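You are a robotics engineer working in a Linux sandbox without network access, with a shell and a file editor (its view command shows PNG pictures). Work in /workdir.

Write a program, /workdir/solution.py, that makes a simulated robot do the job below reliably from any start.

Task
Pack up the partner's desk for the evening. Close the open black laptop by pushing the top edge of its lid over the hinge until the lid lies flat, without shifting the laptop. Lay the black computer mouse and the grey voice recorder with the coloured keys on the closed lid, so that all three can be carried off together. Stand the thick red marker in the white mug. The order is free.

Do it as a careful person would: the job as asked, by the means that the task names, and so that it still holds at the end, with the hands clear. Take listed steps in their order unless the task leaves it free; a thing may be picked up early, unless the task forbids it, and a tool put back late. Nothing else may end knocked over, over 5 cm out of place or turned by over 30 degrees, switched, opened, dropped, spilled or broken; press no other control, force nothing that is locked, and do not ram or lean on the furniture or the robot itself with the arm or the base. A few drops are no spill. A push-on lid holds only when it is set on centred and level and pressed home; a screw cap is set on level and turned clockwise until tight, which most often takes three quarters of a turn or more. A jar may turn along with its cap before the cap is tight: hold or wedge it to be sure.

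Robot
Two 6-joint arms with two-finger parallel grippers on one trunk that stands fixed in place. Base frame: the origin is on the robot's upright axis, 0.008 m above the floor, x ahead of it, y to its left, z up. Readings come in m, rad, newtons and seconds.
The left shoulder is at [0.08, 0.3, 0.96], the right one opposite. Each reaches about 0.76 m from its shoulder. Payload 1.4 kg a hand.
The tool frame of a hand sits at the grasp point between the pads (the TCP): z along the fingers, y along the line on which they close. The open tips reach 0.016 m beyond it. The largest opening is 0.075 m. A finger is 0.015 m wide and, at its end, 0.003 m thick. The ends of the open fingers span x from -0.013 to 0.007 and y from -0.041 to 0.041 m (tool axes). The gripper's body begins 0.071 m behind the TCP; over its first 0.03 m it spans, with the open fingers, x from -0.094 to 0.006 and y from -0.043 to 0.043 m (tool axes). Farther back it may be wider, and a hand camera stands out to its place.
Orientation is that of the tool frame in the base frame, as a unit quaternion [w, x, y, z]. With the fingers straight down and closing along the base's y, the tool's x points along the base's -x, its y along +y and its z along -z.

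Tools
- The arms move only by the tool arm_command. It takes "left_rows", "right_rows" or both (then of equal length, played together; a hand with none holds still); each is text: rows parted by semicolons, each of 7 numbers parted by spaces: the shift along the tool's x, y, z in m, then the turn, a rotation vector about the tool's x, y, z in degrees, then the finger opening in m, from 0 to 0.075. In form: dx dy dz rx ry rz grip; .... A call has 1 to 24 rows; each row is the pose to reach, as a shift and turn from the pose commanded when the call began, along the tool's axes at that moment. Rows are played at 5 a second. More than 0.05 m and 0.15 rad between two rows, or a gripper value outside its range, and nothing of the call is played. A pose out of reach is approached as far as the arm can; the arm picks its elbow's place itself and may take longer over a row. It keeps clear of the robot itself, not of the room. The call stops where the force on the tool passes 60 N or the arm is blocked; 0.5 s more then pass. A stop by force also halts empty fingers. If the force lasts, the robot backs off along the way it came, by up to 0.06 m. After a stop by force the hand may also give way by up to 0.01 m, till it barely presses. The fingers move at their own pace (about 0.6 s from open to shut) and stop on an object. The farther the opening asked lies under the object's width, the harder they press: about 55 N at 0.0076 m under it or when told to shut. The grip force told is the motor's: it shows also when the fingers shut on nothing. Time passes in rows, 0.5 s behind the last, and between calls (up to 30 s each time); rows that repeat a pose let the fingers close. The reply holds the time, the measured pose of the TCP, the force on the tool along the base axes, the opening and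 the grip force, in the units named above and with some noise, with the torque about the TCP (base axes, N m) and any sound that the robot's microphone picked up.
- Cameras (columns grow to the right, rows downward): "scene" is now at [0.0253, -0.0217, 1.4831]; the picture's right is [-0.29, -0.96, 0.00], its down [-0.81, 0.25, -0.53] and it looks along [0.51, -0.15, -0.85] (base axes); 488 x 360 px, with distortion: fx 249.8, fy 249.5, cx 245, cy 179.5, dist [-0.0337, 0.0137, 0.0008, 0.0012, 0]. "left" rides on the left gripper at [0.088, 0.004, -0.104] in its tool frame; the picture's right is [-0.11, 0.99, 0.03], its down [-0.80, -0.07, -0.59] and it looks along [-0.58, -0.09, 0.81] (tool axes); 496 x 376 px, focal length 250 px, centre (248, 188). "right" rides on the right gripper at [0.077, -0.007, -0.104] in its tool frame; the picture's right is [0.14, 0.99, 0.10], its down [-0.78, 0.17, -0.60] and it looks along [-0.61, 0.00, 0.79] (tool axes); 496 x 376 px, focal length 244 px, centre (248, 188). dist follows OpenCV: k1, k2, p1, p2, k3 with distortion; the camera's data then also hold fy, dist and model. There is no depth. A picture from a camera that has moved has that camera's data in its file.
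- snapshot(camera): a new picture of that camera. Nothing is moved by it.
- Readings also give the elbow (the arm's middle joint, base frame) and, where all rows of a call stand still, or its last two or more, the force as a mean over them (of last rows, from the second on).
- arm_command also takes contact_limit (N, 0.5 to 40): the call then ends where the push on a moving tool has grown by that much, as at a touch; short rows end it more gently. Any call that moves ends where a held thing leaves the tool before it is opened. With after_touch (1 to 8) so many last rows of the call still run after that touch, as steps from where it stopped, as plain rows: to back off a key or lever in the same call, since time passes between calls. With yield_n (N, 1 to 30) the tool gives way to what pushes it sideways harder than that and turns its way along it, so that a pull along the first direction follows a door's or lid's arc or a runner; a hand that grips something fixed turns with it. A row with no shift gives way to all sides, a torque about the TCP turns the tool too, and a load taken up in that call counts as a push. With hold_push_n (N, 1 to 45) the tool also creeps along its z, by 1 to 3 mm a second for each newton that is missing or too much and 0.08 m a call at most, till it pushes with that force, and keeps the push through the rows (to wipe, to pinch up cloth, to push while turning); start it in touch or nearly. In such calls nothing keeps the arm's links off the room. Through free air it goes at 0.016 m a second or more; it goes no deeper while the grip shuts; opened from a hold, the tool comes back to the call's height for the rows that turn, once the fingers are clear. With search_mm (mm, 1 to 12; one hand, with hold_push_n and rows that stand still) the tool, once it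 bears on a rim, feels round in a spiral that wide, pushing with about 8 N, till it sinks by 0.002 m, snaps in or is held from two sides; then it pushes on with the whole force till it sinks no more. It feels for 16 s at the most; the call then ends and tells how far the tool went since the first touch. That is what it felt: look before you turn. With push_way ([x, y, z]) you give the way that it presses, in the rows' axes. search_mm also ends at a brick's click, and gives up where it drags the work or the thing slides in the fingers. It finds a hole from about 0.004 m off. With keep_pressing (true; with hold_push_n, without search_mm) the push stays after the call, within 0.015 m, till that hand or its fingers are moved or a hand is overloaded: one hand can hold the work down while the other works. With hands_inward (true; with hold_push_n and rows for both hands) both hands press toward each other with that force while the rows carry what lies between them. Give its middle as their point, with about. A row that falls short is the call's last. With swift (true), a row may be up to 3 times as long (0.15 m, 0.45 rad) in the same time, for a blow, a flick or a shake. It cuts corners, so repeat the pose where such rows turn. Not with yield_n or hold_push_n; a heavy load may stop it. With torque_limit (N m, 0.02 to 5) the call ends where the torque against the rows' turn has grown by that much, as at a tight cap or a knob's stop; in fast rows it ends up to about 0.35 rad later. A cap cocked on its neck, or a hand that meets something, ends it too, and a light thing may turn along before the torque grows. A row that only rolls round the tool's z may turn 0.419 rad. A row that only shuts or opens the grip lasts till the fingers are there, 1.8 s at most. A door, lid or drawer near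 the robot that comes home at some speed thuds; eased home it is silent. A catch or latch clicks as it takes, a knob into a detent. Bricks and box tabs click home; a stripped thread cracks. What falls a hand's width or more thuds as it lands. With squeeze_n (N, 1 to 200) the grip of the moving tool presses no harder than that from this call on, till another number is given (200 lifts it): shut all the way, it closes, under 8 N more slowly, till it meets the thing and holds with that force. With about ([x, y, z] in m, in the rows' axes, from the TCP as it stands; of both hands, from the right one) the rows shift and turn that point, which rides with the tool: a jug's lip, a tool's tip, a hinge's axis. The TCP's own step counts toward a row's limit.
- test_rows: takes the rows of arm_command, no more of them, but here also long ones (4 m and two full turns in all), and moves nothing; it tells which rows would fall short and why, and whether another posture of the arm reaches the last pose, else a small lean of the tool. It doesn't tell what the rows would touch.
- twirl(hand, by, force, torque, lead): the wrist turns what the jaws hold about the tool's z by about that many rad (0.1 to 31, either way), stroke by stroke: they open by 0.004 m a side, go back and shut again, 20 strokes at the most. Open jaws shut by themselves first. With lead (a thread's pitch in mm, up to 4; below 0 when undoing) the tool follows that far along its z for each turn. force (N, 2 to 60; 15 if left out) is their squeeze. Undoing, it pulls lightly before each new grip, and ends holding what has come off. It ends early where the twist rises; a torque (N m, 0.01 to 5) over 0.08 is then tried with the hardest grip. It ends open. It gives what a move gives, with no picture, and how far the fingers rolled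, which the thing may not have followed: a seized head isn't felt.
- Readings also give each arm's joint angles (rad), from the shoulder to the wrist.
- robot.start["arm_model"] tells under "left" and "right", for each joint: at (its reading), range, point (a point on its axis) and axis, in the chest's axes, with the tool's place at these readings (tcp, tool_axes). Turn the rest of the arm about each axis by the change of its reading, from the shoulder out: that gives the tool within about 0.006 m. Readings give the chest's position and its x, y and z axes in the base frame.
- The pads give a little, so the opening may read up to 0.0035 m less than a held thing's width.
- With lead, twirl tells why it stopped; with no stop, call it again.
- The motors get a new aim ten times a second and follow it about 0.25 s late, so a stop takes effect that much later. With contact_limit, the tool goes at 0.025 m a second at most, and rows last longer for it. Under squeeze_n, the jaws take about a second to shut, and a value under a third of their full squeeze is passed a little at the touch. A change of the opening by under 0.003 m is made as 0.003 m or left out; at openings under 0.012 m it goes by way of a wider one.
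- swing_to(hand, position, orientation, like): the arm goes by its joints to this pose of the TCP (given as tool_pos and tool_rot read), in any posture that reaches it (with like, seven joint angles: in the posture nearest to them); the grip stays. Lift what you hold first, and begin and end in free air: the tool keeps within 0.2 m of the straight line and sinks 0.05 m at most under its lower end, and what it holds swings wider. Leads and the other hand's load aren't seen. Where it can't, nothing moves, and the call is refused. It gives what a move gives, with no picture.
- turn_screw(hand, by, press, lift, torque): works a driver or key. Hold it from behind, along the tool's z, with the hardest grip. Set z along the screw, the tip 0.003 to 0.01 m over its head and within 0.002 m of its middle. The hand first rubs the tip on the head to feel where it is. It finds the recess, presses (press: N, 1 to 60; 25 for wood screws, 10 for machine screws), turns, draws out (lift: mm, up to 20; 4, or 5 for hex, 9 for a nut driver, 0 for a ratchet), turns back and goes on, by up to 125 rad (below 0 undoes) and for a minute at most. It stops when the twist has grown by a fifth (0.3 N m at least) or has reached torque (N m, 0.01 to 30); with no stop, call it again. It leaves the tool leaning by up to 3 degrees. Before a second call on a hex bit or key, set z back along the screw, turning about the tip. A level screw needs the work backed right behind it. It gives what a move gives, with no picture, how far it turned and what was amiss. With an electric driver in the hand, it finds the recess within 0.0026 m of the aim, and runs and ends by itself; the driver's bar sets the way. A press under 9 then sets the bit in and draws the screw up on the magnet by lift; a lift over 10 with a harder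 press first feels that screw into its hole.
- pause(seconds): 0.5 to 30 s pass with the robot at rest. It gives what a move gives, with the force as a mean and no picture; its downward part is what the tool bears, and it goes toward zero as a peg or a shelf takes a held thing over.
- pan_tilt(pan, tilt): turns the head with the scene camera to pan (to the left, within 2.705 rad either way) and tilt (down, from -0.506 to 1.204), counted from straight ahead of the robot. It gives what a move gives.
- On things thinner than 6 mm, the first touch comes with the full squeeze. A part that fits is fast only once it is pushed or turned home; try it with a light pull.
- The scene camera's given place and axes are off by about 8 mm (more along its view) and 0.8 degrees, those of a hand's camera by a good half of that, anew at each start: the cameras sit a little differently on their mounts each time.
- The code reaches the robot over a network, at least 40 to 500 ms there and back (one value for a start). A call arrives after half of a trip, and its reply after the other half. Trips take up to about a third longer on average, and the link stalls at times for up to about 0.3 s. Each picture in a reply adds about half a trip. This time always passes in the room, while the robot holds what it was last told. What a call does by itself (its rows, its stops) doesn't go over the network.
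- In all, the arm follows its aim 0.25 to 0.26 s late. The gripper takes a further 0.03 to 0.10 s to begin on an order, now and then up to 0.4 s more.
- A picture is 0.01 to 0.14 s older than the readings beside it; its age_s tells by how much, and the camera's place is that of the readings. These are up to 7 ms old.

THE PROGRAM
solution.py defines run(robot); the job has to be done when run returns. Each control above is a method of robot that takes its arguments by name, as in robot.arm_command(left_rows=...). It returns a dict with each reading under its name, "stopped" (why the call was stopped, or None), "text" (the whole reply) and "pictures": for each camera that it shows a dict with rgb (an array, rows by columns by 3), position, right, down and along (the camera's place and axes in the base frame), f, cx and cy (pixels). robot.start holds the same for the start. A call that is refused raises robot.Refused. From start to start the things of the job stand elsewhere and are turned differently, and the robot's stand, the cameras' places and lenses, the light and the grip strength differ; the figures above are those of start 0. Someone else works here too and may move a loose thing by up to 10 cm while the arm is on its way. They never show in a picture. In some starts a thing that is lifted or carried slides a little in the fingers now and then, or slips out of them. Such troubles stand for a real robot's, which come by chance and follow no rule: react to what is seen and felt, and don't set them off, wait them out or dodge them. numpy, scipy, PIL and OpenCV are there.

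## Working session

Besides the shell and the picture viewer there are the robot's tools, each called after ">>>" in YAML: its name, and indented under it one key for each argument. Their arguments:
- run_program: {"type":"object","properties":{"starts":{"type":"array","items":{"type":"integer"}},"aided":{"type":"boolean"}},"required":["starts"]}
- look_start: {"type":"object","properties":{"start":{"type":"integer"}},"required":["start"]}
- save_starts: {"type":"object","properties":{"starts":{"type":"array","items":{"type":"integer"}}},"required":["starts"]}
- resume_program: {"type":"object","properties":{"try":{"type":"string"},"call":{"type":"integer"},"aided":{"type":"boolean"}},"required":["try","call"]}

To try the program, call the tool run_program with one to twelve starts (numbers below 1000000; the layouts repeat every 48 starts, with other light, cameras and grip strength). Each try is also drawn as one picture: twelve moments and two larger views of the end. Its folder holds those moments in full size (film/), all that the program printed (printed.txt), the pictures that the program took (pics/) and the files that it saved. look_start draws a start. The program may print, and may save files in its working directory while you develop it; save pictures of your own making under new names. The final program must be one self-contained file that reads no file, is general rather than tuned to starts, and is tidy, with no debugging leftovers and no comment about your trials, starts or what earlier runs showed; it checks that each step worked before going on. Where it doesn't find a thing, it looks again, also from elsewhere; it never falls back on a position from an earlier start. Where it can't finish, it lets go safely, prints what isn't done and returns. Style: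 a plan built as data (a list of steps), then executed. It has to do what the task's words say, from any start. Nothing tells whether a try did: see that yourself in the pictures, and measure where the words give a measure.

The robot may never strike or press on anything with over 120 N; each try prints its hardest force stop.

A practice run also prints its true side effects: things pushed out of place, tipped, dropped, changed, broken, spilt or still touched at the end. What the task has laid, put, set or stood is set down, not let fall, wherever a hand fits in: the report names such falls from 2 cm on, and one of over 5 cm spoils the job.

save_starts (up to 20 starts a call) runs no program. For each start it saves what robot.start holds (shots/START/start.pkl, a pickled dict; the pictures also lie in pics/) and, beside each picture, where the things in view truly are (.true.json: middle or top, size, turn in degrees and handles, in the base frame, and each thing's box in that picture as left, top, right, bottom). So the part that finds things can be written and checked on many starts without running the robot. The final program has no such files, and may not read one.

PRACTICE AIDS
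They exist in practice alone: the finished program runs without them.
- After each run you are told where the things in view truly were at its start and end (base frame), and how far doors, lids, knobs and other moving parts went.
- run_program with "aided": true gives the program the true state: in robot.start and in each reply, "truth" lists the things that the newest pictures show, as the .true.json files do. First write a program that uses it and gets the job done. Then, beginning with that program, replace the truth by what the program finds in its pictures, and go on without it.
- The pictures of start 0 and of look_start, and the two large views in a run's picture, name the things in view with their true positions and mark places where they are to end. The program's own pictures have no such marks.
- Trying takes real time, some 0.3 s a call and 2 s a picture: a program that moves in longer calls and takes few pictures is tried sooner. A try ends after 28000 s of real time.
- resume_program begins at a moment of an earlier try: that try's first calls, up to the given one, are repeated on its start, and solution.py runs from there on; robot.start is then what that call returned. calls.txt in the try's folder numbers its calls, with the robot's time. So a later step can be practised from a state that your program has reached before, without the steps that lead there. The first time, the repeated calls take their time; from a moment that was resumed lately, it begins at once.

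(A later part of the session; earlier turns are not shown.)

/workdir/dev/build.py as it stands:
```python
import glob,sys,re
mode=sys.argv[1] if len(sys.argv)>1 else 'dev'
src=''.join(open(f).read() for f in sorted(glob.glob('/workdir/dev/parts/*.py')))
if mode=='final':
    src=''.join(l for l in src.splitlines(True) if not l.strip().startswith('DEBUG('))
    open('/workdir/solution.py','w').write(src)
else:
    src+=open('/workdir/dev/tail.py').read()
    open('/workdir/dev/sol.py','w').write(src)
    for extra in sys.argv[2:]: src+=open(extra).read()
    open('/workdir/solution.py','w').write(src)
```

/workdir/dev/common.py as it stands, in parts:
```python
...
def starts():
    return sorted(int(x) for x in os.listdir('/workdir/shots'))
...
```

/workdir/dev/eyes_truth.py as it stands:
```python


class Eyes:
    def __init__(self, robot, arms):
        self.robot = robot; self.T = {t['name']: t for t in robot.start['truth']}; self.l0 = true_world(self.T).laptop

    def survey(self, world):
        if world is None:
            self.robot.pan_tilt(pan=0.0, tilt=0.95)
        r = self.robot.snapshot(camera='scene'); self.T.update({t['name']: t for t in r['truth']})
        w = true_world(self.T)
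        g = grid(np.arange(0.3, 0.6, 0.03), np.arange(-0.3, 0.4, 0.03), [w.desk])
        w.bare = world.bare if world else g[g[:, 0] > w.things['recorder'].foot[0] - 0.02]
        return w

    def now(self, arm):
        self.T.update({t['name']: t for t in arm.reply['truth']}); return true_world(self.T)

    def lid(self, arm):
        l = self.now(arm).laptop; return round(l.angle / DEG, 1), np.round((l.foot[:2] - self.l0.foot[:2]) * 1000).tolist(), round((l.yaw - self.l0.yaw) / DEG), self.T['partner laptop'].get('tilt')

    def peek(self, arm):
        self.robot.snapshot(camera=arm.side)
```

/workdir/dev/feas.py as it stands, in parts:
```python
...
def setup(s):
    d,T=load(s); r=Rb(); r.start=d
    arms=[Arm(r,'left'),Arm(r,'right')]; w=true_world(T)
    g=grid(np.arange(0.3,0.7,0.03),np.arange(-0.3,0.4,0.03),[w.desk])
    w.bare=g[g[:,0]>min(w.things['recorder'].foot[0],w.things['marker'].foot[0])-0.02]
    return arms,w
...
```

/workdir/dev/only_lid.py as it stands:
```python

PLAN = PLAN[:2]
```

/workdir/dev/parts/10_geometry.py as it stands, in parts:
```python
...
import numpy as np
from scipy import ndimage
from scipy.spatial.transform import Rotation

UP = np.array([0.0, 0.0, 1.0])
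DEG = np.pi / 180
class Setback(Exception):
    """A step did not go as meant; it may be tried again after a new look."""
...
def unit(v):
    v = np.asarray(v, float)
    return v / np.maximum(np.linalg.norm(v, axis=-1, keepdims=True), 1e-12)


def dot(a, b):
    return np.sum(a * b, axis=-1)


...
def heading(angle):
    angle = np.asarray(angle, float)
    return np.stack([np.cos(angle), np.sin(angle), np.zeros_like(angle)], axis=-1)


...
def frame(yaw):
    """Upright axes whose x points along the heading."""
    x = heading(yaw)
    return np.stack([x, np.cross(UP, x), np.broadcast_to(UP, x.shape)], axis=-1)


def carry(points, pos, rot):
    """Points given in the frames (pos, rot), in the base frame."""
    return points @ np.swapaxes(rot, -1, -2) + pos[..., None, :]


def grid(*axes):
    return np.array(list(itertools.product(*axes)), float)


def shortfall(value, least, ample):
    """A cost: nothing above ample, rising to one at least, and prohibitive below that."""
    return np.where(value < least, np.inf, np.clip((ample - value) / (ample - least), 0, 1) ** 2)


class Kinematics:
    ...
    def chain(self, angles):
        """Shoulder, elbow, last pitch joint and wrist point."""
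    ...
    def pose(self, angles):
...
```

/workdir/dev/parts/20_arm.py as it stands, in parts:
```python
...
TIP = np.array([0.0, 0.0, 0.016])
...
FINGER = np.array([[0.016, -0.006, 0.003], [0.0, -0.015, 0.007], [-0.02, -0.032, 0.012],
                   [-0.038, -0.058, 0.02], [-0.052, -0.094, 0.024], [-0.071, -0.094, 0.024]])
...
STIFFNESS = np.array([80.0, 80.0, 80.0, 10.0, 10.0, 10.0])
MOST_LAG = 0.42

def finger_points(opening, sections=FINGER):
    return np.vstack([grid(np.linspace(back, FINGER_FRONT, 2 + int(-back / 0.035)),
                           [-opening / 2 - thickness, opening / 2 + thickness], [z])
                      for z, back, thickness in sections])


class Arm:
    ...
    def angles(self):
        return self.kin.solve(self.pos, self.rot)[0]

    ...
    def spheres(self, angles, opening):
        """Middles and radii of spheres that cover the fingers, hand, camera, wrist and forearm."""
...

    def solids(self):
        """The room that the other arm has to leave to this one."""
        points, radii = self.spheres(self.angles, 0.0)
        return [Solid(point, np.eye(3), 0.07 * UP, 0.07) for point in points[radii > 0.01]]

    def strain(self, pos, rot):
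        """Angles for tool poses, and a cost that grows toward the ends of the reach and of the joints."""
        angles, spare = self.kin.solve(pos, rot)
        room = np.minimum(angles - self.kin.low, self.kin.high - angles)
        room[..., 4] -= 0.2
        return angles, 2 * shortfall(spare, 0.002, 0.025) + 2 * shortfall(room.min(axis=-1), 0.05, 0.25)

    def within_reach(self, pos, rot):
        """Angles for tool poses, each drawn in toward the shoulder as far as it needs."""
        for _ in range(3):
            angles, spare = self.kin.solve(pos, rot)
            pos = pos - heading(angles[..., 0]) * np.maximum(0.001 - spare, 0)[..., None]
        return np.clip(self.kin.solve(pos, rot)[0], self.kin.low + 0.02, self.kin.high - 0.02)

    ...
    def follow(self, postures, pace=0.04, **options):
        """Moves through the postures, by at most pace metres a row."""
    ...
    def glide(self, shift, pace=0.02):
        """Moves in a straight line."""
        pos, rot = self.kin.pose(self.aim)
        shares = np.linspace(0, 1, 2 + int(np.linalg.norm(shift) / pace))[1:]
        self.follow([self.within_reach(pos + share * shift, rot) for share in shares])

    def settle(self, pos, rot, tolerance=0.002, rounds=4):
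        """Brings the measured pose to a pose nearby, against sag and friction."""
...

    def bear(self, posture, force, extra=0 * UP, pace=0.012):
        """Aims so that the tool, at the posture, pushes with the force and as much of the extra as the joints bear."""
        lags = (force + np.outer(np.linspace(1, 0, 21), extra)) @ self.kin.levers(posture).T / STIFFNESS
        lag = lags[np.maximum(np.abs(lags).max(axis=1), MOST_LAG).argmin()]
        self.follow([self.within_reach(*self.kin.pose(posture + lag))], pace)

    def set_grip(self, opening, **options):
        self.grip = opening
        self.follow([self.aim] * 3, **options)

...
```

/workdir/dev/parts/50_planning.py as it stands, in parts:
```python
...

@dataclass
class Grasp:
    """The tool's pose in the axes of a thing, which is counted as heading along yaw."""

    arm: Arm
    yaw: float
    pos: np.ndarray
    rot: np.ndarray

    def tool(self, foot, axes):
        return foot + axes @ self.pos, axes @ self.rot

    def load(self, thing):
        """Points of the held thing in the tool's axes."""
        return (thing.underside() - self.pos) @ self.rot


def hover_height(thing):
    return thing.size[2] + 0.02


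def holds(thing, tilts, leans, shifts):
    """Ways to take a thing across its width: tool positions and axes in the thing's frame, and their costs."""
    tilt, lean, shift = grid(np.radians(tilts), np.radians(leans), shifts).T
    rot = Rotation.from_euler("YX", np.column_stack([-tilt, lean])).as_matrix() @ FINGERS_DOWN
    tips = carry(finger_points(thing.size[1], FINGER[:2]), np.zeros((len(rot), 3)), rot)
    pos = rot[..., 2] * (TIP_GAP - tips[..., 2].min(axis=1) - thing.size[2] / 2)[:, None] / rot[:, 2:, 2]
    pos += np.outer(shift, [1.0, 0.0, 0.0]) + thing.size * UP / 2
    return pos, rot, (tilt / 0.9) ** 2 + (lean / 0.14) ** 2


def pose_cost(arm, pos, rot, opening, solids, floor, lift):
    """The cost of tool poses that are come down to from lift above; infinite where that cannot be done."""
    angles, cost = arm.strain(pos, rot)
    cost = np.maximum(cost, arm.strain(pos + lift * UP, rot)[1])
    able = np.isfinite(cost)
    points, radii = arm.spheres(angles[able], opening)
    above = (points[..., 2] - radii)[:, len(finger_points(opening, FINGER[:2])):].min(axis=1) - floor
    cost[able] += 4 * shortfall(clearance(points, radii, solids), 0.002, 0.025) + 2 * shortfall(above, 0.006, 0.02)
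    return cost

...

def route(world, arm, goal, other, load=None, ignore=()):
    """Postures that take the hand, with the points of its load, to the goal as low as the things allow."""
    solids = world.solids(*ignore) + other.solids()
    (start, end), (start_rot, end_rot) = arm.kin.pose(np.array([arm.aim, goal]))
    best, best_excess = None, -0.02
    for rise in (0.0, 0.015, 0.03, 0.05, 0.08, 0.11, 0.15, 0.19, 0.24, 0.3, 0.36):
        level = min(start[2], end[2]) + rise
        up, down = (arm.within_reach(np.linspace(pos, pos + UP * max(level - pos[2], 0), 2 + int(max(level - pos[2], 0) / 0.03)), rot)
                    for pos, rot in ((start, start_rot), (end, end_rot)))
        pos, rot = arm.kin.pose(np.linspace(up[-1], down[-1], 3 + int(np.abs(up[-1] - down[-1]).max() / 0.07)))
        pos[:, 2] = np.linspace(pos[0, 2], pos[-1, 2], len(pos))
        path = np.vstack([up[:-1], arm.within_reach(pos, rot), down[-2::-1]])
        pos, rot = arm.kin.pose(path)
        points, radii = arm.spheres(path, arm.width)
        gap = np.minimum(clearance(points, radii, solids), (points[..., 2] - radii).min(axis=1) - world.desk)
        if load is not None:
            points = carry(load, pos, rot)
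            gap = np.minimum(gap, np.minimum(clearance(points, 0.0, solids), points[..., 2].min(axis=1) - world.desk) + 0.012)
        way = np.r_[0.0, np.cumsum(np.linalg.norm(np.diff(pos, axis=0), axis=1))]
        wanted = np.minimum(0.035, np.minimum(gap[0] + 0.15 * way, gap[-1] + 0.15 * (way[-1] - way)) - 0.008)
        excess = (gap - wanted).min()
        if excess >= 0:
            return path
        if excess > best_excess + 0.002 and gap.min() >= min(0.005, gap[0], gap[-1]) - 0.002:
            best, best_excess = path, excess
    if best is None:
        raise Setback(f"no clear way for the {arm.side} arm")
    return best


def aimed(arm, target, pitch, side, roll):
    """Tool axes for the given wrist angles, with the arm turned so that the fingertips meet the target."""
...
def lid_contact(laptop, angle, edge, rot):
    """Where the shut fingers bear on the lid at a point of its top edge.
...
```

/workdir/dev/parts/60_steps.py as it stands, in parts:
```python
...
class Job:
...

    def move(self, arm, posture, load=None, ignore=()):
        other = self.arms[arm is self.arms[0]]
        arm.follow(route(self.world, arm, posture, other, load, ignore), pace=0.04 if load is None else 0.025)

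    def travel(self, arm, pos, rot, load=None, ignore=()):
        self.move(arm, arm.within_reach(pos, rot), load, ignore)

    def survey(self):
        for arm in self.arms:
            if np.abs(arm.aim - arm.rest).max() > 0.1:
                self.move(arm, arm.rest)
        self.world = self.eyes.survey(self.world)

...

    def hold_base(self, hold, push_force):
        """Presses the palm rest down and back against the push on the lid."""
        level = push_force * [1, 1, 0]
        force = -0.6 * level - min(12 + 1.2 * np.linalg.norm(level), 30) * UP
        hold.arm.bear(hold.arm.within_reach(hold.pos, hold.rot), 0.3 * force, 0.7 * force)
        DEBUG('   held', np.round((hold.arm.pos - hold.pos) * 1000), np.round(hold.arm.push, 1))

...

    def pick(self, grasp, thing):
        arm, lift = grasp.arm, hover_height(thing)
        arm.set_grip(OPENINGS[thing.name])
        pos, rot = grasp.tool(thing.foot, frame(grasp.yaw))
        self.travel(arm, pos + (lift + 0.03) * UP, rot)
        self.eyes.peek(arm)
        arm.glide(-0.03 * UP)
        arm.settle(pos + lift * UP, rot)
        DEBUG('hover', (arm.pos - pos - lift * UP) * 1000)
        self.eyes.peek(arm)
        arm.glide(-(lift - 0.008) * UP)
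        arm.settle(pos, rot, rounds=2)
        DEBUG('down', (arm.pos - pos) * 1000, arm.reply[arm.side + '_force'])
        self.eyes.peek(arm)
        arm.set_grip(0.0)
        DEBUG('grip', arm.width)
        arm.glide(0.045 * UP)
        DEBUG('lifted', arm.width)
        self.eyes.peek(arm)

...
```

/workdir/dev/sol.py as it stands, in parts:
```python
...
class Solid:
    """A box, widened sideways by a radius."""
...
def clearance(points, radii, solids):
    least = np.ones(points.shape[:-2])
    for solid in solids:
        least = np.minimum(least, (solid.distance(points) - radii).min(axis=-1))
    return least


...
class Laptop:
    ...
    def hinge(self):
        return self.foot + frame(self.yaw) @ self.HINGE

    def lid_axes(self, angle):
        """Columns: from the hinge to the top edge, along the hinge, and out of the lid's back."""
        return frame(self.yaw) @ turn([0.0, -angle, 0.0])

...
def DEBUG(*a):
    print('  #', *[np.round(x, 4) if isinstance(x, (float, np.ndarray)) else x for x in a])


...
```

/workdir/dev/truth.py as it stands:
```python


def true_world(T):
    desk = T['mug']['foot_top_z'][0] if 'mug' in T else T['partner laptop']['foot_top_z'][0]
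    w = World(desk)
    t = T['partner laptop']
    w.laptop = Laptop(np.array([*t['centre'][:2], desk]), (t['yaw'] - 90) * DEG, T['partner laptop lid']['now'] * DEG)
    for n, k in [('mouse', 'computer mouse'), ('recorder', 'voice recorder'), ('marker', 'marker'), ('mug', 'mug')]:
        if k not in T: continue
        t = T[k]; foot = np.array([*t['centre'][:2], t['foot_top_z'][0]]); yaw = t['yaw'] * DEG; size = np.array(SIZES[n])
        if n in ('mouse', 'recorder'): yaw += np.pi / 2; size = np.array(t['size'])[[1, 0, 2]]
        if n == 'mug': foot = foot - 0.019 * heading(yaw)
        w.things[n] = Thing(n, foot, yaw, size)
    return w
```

View /workdir/runs/008_start10/film.png

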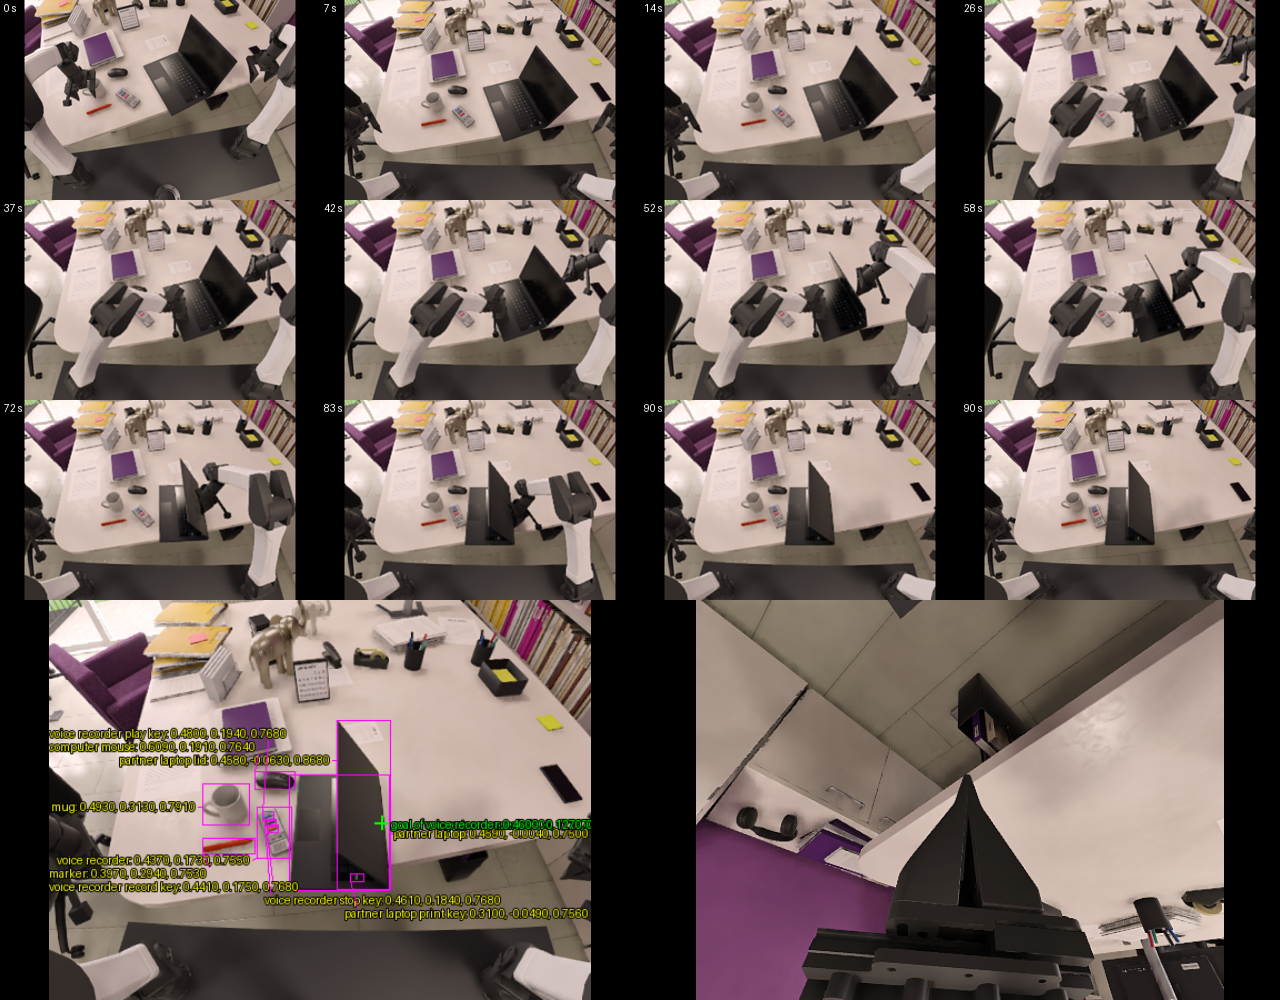

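```bash
cd /workdir/dev; python3 - <<'E'
p='parts/20_arm.py'; s=open(p).read()
a=s.index('    def solids(self'); b=s.index('    def strain(self')
s=s[:a]+'''    def most_force(self, angles, point, way):
        """The greatest force that the wrist can give at a point of the hand, along each way (last but one axis)."""
        _, _, knuckle, wrist = np.moveaxis(self.kin.chain(angles), -2, 0)
        across = heading(angles[..., 0] + np.pi / 2)
        levers = [np.cross(across, point - knuckle), np.cross(np.cross(across, unit(wrist - knuckle)), point - wrist)]
        return MOST_LAG * STIFFNESS[3] / np.abs(dot(np.array(levers)[..., None, :], way)).max(axis=0, initial=0.11)

'''+s[b:]
a=s.index('    def bear(self'); b=s.index('    def set_grip')
s=s[:a]+'''    def bear(self, posture, force, pace=0.02):
        """Aims so that the tool, at the posture, pushes with the force, or with as much of it as the joints bear."""
        aims = posture + np.outer(np.linspace(1, 0, 51), self.kin.levers(posture) @ force / STIFFNESS)
        aim = aims[np.abs(aims - self.angles).max(axis=1, initial=MOST_LAG).argmin()]
        self.follow([self.within_reach(*self.kin.pose(aim))], pace)

'''+s[b:]
s=s.replace("MOST_LAG = 0.42","MOST_LAG = 0.44")
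open(p,'w').write(s)

p='parts/50_planning.py'; s=open(p).read()
s=s.replace('''def route(world, arm, goal, other, load=None, ignore=()):''','''def route(world, arm, goal, load=None, ignore=()):''').replace(" + other.solids()\n","\n")
s=s[:s.index('@dataclass\nclass LidPush')]
s+='''@dataclass
class BaseHold:
    """An arm's posture with its fingertips on the palm rest, its way out, and the lid's angle at which it must leave."""

    cost: float
    arm: Arm
    posture: np.ndarray
    out: np.ndarray
    until: float
    force: float
    lever: float


@dataclass
class LidPush:
    """An arm's postures above the lid's top edge, behind it and along its arc, with the push's lean to the hinge."""

    cost: float
    arm: Arm
    above: np.ndarray
    behind: np.ndarray
    arc: np.ndarray
    path: np.ndarray
    leans: np.ndarray
    hold: BaseHold


def plan_base_hold(world, arm, place):
    """How an arm holds the laptop down between its keys and its front, leaning away from the lid; or None."""
    laptop = world.laptop
    forward, pitch, side, roll = grid([0.05, 0.07], np.radians(np.arange(15, 91, 3)), np.linspace(-0.8, 0.8, 9),
                                      np.linspace(-1.6, 1.6, 7)).T
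    spots = carry(np.outer(forward, [1, 0, 0]) + [0.0, place, laptop.BASE], laptop.foot, frame(laptop.yaw))
    rot = aimed(arm, spots, pitch, side, roll)
    costs = pose_cost(arm, spots - rot @ TIP, rot, 0.0, world.solids("laptop"), world.desk + laptop.BASE, 0.03)
    costs += 0.1 * side ** 2 + 0.03 * roll ** 2 + 15 * forward
    spots, rot, forward, costs = (part[np.isfinite(costs)] for part in (spots, rot, forward, costs))
    if not len(costs):
        return None
    pos = spots - rot @ TIP
    out = (pos - arm.kin.base) @ (frame(0.15 * np.sign(arm.kin.base[1])).T - np.eye(3)) + 0.04 * UP
    postures = arm.within_reach(np.array([pos, pos + out]), rot)
    force = arm.most_force(postures[0], spots, -UP - 0.25 * heading(laptop.yaw))[:, 0]
    points, radii = arm.spheres(postures, 0.0)
    costs += 2 * shortfall(clearance(points[1], radii, world.solids("laptop")), 0.005, 0.025) + (25 / force) ** 2
    overhead = Solid(laptop.foot + frame(laptop.yaw) @ [0.03, place, 0.35], np.eye(3), 0.15 * UP)
    costs += shortfall(clearance(points[0], radii, [overhead]), -0.05, 0.16) * 3
    until, free = np.full(len(pos), np.inf), np.ones(len(pos), bool)
    for angle in np.arange(laptop.angle, 28 * DEG, -4 * DEG):
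        free &= clearance(points, radii, replace(laptop, angle=angle).solids()[1:]).min(axis=0) > 0.03
        until[free] = angle
    costs += ((until - 28 * DEG) / (30 * DEG)) ** 2
    best = costs.argmin()
    if np.isfinite(costs[best]):
        return BaseHold(costs[best], arm, postures[0, best], out[best], until[best], force[best],
                        laptop.DEPTH / 2 - forward[best])
    return None


def hinge_capacity(laptop, angle, leans, most, hold):
    """The stiffest hinge (N at the edge) that pushes of at most so much turn before the laptop slides or tips."""
    weight, friction = 11.0, 0.33
    held, lever = (hold.force, hold.lever) if hold else (0.0, 0.0)
    ahead, down = np.sin(angle - leans), np.cos(angle - leans)
    height, behind = laptop.HINGE[2] + laptop.LENGTH * np.sin(angle), laptop.LENGTH * (1 - np.cos(angle))
    sliding = (np.abs(ahead) - friction * down) / (friction * (weight + 2 * held))
    tipping = (ahead * height - down * behind) / (weight * 0.15 + held * lever)
    return np.maximum(np.cos(leans) / np.maximum(np.maximum(sliding, tipping), 1 / most), 0.0)


def cheapest_path(states, costs):
    """Of the states at each stage, those that make the cheapest smooth path, and its cost."""
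    total, trail = costs[0], []
    for before, after, cost in zip(states, states[1:], costs[1:]):
        steps = total[:, None] + 4 * ((before[:, None] - after) ** 2).sum(axis=-1)
        trail.append(steps.argmin(axis=0))
        total = steps.min(axis=0) + cost
    picks = [total.argmin()]
    for choices in trail[::-1]:
        picks.insert(0, choices[picks[0]])
    return picks, total.min() / len(costs)


def plan_lid_push(world, arm, place, hold):
    """The best way to push the lid shut at a place along its top edge, or None."""
    laptop, stages = world.laptop, []
    wrists = grid(np.radians(np.arange(99, 2, -3.0)), np.linspace(-0.8, 0.8, 9), np.linspace(-1.6, 1.6, 9))
    fingers = len(finger_points(0.0, FINGER[:4]))
    arc = np.linspace(laptop.angle, 0, 2 + int(laptop.angle / (7 * DEG)))
    for angle in arc:
        radial, along, back = laptop.lid_axes(angle).T
        edge = laptop.hinge + laptop.LENGTH * radial + place * along
        rot = aimed(arm, edge, *wrists.T)
        pos, free, slant = lid_contact(laptop, angle, edge, rot)
        postures, cost = arm.strain(pos, rot)
        if not stages:
            cost = np.maximum(cost, arm.strain(pos + 0.035 * free, rot)[1])
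        able = np.isfinite(cost)
        if not able.any():
            return None
        postures, rot, free, slant = postures[able], rot[able], free[able], slant[able]
        cost = 0.2 * cost[able] + wrists[able] ** 2 @ [0.0, 0.05, 0.02]
        points, radii = arm.spheres(postures, 0.0)
        gap = np.minimum(clearance(points, radii, world.solids("laptop")),
                         clearance(points[:, fingers:], radii[fingers:], replace(laptop, angle=angle).solids()) + 0.02)
        held = hold if hold and angle >= hold.until else None
        if held:
            others, other_radii = hold.arm.spheres(hold.posture, 0.0)
            apart = np.linalg.norm(points[:, radii > 0.01, None] - others[other_radii > 0.01], axis=-1)
            gap = np.minimum(gap, apart.min(axis=(1, 2)) - 0.14)
        grip = np.where((slant > 0) & (dot(free, rot[..., 0]) < -0.8), 28, 15) * DEG
        leans = slant[:, None] + np.outer(grip, np.linspace(-1, 1, 7))
        ways = -np.cos(leans)[..., None] * back - np.sin(leans)[..., None] * radial
        capacity = hinge_capacity(laptop, angle, leans, arm.most_force(postures, edge, ways), held)
        cost += 3 * shortfall(gap, -0.02, 0.04) + (24 / (capacity.max(axis=1) + 6)) ** 3
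        leans = leans[np.arange(len(leans)), capacity.argmax(axis=1)]
        best = np.argsort(cost)[:400]
        stages.append([part[best] for part in (wrists[able], cost, postures, free, leans, capacity.max(axis=1))])
    states, costs, *parts = zip(*stages)
    picks, cost = cheapest_path(states, costs)
    if not np.isfinite(cost):
        return None
    path, frees, leans, caps = (np.array([stage[pick] for stage, pick in zip(part, picks)]) for part in parts)
    pos, rot = arm.kin.pose(path[0])
    behind = pos + 0.035 * frees[0]
    top = laptop.hinge[2] + laptop.LENGTH * np.sin(laptop.angle)
    above = behind + UP * max(top + 0.04 - (behind + rot @ TIP)[2], 0.01)
    fine = np.linspace(laptop.angle, 0, 8 * len(arc))
    path, leans = (interp1d(arc, part, axis=0)(fine) for part in (path, leans))
    push = LidPush(cost, arm, *arm.within_reach(np.array([above, behind]), rot), fine, path, leans, hold)
    push.caps = caps
    return push


def plan_shutting(world, arms):
    """The push that shuts the lid; where the other hand gets there, it holds the base in line with the push."""
    pushes = []
    for arm, other in (arms, arms[::-1]):
        for place in (-0.145, -0.08, 0.08, 0.145):
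            hold = plan_base_hold(world, other, place)
            pushes.append(hold and plan_lid_push(world, arm, 0.9 * place, hold))
    pushes = list(filter(None, pushes)) or list(filter(None, (plan_lid_push(world, arm, place, None)
                                                              for arm in arms for place in (-0.1, 0.0, 0.1))))
    if not pushes:
        raise Setback("the lid's top edge is out of reach")
    return min(pushes, key=lambda push: push.cost + (0.1 * push.hold.cost if push.hold else 0.0))
'''
open(p,'w').write(s)
p='parts/10_geometry.py'; s=open(p).read()
s=s.replace("from scipy import ndimage\n","from scipy import ndimage\nfrom scipy.interpolate import interp1d\n")
open(p,'w').write(s)
E
python3 build.py dev; cat > feas_lid.py <<'E'
from feas import *
f=lambda a:' '.join('%.0f'%x for x in a)
for s in [int(a) for a in sys.argv[1:]] or starts():
    arms,w=setup(s); t=time.time()
    p=plan_shutting(w,arms); a=p.arm.side[0]; h=p.hold; P=p.path[::24]
    if h: pos,rot=h.arm.kin.pose(h.posture)
    print(s,'%.0fs'%(time.time()-t),a,'%.2f'%p.cost,'cap',f(p.caps[::2]),'min %.0f'%p.caps.min(),'| pitch',f(P[:,1:4].sum(1)/DEG),'| side',f(P[:,4]/DEG),'| roll',f(P[::2,5]/DEG),'| lean',f(p.leans[::24]/DEG),'| H %.0fN until %.0f'%(h.force,h.until/DEG) if h else 'NOHOLD',h and np.round((pos+rot@TIP-w.laptop.foot)@frame(w.laptop.yaw),3)[:2],h and round(np.degrees(np.arcsin(-rot[2,2]))),flush=True)
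E
python3 feas_lid.py 0 2 3 4 8 10 15 16 19 20 21 31 33 34
```

```text
0 5s r 0.18 cap 29 34 37 39 40 40 40 40 40 min 29 | pitch 72 73 73 73 73 73 | side -12 -12 -12 -13 -13 -13 | roll -25 -26 -27 | lean 36 26 15 0 8 0 | H 40N until 37 [0.05  0.145] 48
2 1s r 1.82 cap 17 21 21 7 12 35 34 32 min 6 | pitch 78 70 53 43 39 36 | side -11 -11 -11 -11 -11 -11 | roll 46 46 46 | lean 57 29 15 15 3 -15 | H 18N until 77 [0.05  0.145] 33
3 4s r 0.43 cap 16 23 29 36 34 31 40 40 40 min 16 | pitch 38 58 79 70 68 68 | side 45 45 38 34 22 22 | roll -1 -2 -3 | lean 52 23 21 29 8 0 | H 40N until 53 [ 0.07 -0.08] 48
4 5s r 0.64 cap 11 18 23 27 34 39 40 40 min 11 | pitch 15 35 50 57 58 58 | side -1 20 33 33 33 33 | roll -0 -2 -3 | lean 59 26 33 24 3 0 | H 40N until 41 [ 0.05  -0.145] 43
8 3s r 1.21 cap 6 16 21 21 27 31 39 40 40 min 6 | pitch 3 26 43 52 63 63 | side -11 -32 -34 -34 -30 -23 | roll 0 -23 -22 | lean 74 35 10 32 13 0 | H 28N until 57 [0.07 0.08] 38
10 5s r 0.18 cap 30 33 36 39 40 40 40 40 40 min 30 | pitch 69 69 66 66 66 66 | side -1 -1 -1 -2 -2 -2 | roll 21 20 19 | lean 39 27 15 0 8 0 | H 40N until 37 [0.05 0.08] 46
15 2s r 0.44 cap 22 26 26 39 14 36 34 32 min 14 | pitch 72 66 52 43 39 37 | side 0 0 0 0 0 0 | roll -23 -23 -23 | lean 49 25 15 15 3 -15 | H 24N until 49 [0.05  0.145] 38
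16 5s r 0.59 cap 11 22 23 23 35 31 40 40 40 min 11 | pitch 18 38 53 70 70 70 | side -23 -35 -35 -35 -24 -24 | roll 23 22 21 | lean 60 14 20 15 8 0 | H 40N until 41 [ 0.05  -0.145] 43
19 2s r 2.75 cap 6 12 9 7 13 39 40 39 min 6 | pitch 89 87 63 49 44 42 | side 34 46 30 22 22 22 | roll -47 -31 -23 | lean 80 57 20 15 3 -15 NOHOLD None None
20 3s r 0.18 cap 30 34 37 39 40 31 40 40 39 min 30 | pitch 66 60 58 57 54 54 | side -1 -1 -1 -1 -1 -1 | roll -1 -2 -2 | lean 40 28 15 0 8 -1 | H 40N until 41 [0.05  0.145] 51
21 4s r 0.34 cap 22 24 25 34 39 31 40 40 40 min 22 | pitch 30 45 63 72 73 74 | side -46 -47 -47 -35 -24 -24 | roll -0 -2 -4 | lean 39 22 15 5 8 0 | H 39N until 41 [0.07 0.08] 51
31 3s r 0.18 cap 30 35 35 39 40 39 40 40 min 30 | pitch 60 57 51 51 51 54 | side -12 -13 -13 -13 -13 -13 | roll -24 -25 -25 | lean 39 23 12 0 3 -6 | H 40N until 37 [0.05  0.145] 47
33 2s r 1.82 cap 18 24 27 6 10 31 40 40 36 min 6 | pitch 75 75 64 52 45 45 | side -11 -11 -11 -11 -11 -11 | roll 23 23 23 | lean 58 39 17 15 8 -7 | H 20N until 73 [0.05  0.145] 41
34 3s r 0.18 cap 27 34 37 39 40 40 40 40 40 min 27 | pitch 60 66 66 69 69 69 | side -1 -1 -1 -1 -2 -2 | roll 21 20 19 | lean 38 29 15 0 8 0 | H 40N until 37 [0.05  0.145] 46
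```

```bash
cd /workdir/dev; python3 - <<'E'
p='parts/50_planning.py'; s=open(p).read()
a=s.index('def hinge_capacity'); b=s.index('def cheapest_path'); hc=s[a:b]; s=s[:a]+s[b:]
hc=hc.replace("most, hold):","most, held=0.0, lever=0.0):").replace("    held, lever = (hold.force, hold.lever) if hold else (0.0, 0.0)\n","")
s=s.replace('def plan_base_hold',hc+'def plan_base_hold')
s=s.replace("0.005, 0.025) + (25 / force) ** 2","0.005, 0.025) + (15 / force) ** 2")
s=s.replace("    costs += ((until - 28 * DEG) / (30 * DEG)) ** 2\n","""    capacity = np.minimum(hinge_capacity(laptop, laptop.angle, 50 * DEG, 40.0, force, laptop.DEPTH / 2 - forward),
                          hinge_capacity(laptop, np.minimum(until, 2.0), 15 * DEG, 40.0))
    costs += 2 * until + 3 * (24 / (capacity + 6)) ** 3
""").replace(".min(axis=0) > 0.03\n",".min(axis=0) > 0.022\n")
s=s.replace("        held = hold if hold and angle >= hold.until else None\n","        held = (hold.force, hold.lever) if hold and angle >= hold.until else ()\n").replace("edge, ways), held)","edge, ways), *held)")
s=s.replace("(-0.145, -0.08, 0.08, 0.145)","(-0.15, -0.08, 0.08, 0.15)")
s=s.replace("costs += 0.1 * side ** 2 + 0.03 * roll ** 2 + 15 * forward","costs += 0.1 * side ** 2 + 0.03 * roll ** 2 + 15 * forward + 5 * abs(place)")
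open(p,'w').write(s)

p='parts/60_steps.py'; s=open(p).read()
a=s.index('    def hold_base(self'); b=s.index('    def pick(self')
s=s[:a]+'''    def hold_base(self, hold, push):
        """Presses the palm rest down, and back against the level push on the lid."""
        down = min(8 + 1.8 * push, hold.force)
        hold.arm.bear(hold.posture, -down * UP - min(0.5 * push, 0.25 * down) * heading(self.world.laptop.yaw))
        DEBUG('   held', np.round((hold.arm.pos - hold.arm.kin.pose(hold.posture)[0]) * 1000), np.round(hold.arm.push, 1))

    def leave_base(self, hold):
        arm = hold.arm
        arm.bear(arm.angles, 0 * UP, pace=0.04)
        arm.glide(0.025 * UP)
        arm.glide(hold.out - 0.025 * UP)
        self.move(arm, arm.rest)

    def push_lid(self, push):
        """Takes the edge along its arc with just the force that it needs, and presses it home."""
        arm, hold, laptop = push.arm, push.hold, self.world.laptop
        track = arm.kin.pose(push.path)[0]
        at, lead, need, met = 0, 1, 0.0, 0.0
        for _ in range(70):
            laptop.angle = push.arc[at]
            goal = min(at + lead, len(track) - 1)
            radial, _, back = laptop.lid_axes(push.arc[goal]).T
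            inward = (need + 2.5) * np.tan(min(push.leans[goal], 60 * DEG))
            inward = max(inward, min(12.0, 25 * (push.leans[goal] - 35 * DEG)))
            force = -(need + 2.5) * back - inward * radial
            ahead = dot(force, heading(laptop.yaw))
            if hold and (push.arc[goal] < hold.until or laptop.angle < 60 * DEG and ahead < 2.5 - 0.2 * force[2]):
                DEBUG('leaving')
                self.leave_base(hold)
                hold = None
            if hold and abs(ahead - met) > 3:
                met = ahead
                self.hold_base(hold, met)
            arm.bear(push.path[goal], force)
            need = max(-dot(arm.push, back), 0.0)
            reached = np.linalg.norm(track - arm.pos, axis=1).argmin()
            at, lead = reached, int(np.clip(reached - at - 1, 1, 5))
            DEBUG('lid', round(push.arc[at] / DEG), np.round((arm.pos - track[at]) @ radial * 1000), np.round(arm.push @ laptop.lid_axes(push.arc[at]), 1), self.eyes.lid(arm))
            if push.arc[at] < 10 * DEG:
                break
        else:
            raise Setback("the lid does not give way")
        for _ in range(12):
            height = arm.pos[2]
            arm.bear(arm.within_reach(arm.pos - 0.004 * UP, arm.rot), -(1.15 * need + 4) * UP, pace=0.003)
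            DEBUG('home', height - arm.pos[2], (arm.pos + arm.rot @ TIP)[2] - self.world.desk, self.eyes.lid(arm))
            if height - arm.pos[2] < 0.0015:
                break

    def shut_lid(self):
        push = plan_shutting(self.world, self.arms)
        arm, hold = push.arm, push.hold
        DEBUG('plan', arm.side, push.cost, hold and (hold.force, hold.until / DEG))
        arm.grip = 0.0
        self.move(arm, push.above)
        if hold:
            pos, rot = hold.arm.kin.pose(hold.posture)
            hold.arm.grip = 0.0
            self.travel(hold.arm, pos + 0.03 * UP, rot)
            hold.arm.settle(pos + 0.025 * UP, rot, 0.004)
            hold.arm.glide(-0.025 * UP)
            self.hold_base(hold, 0.0)
        arm.follow([push.behind], pace=0.02)
        arm.follow(push.path[:1], pace=0.012)
        self.push_lid(push)
        arm.bear(arm.angles, 0 * UP, pace=0.03)
        arm.glide(0.08 * UP)
        DEBUG('end', self.eyes.lid(arm))
        self.world.laptop.angle = 0.0
        self.survey()

'''+s[b:]
s=s.replace("        other = self.arms[arm is self.arms[0]]\n","").replace("posture, other, load","posture, load")
open(p,'w').write(s)
E
python3 build.py dev truth.py eyes_truth.py only_lid.py; python3 feas_lid.py 2 15 33 8
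```

```text
2 1s r 1.27 cap 17 22 22 7 12 35 34 32 min 7 | pitch 78 69 53 43 39 36 | side -11 -11 -11 -11 -11 -11 | roll 46 46 46 | lean 57 29 15 15 3 -15 | H 19N until 65 [0.05 0.15] 31
15 2s r 0.33 cap 22 27 26 39 40 36 34 32 min 22 | pitch 69 66 52 43 39 37 | side 0 0 0 0 0 0 | roll -23 -23 -23 | lean 46 25 15 10 3 -15 | H 24N until 41 [0.05 0.15] 41
33 2s r 0.31 cap 19 25 28 32 39 31 40 40 36 min 19 | pitch 72 72 61 52 45 45 | side -11 -11 -11 -11 -11 -11 | roll 23 23 23 | lean 55 36 15 7 8 -7 | H 23N until 41 [0.05 0.15] 35
8 3s l 1.45 cap 4 18 27 26 28 31 40 40 40 min 4 | pitch 3 18 32 55 64 65 | side 12 44 47 47 35 35 | roll -23 1 25 | lean 79 32 8 15 8 0 | H 40N until 41 [ 0.07 -0.15] 43
```

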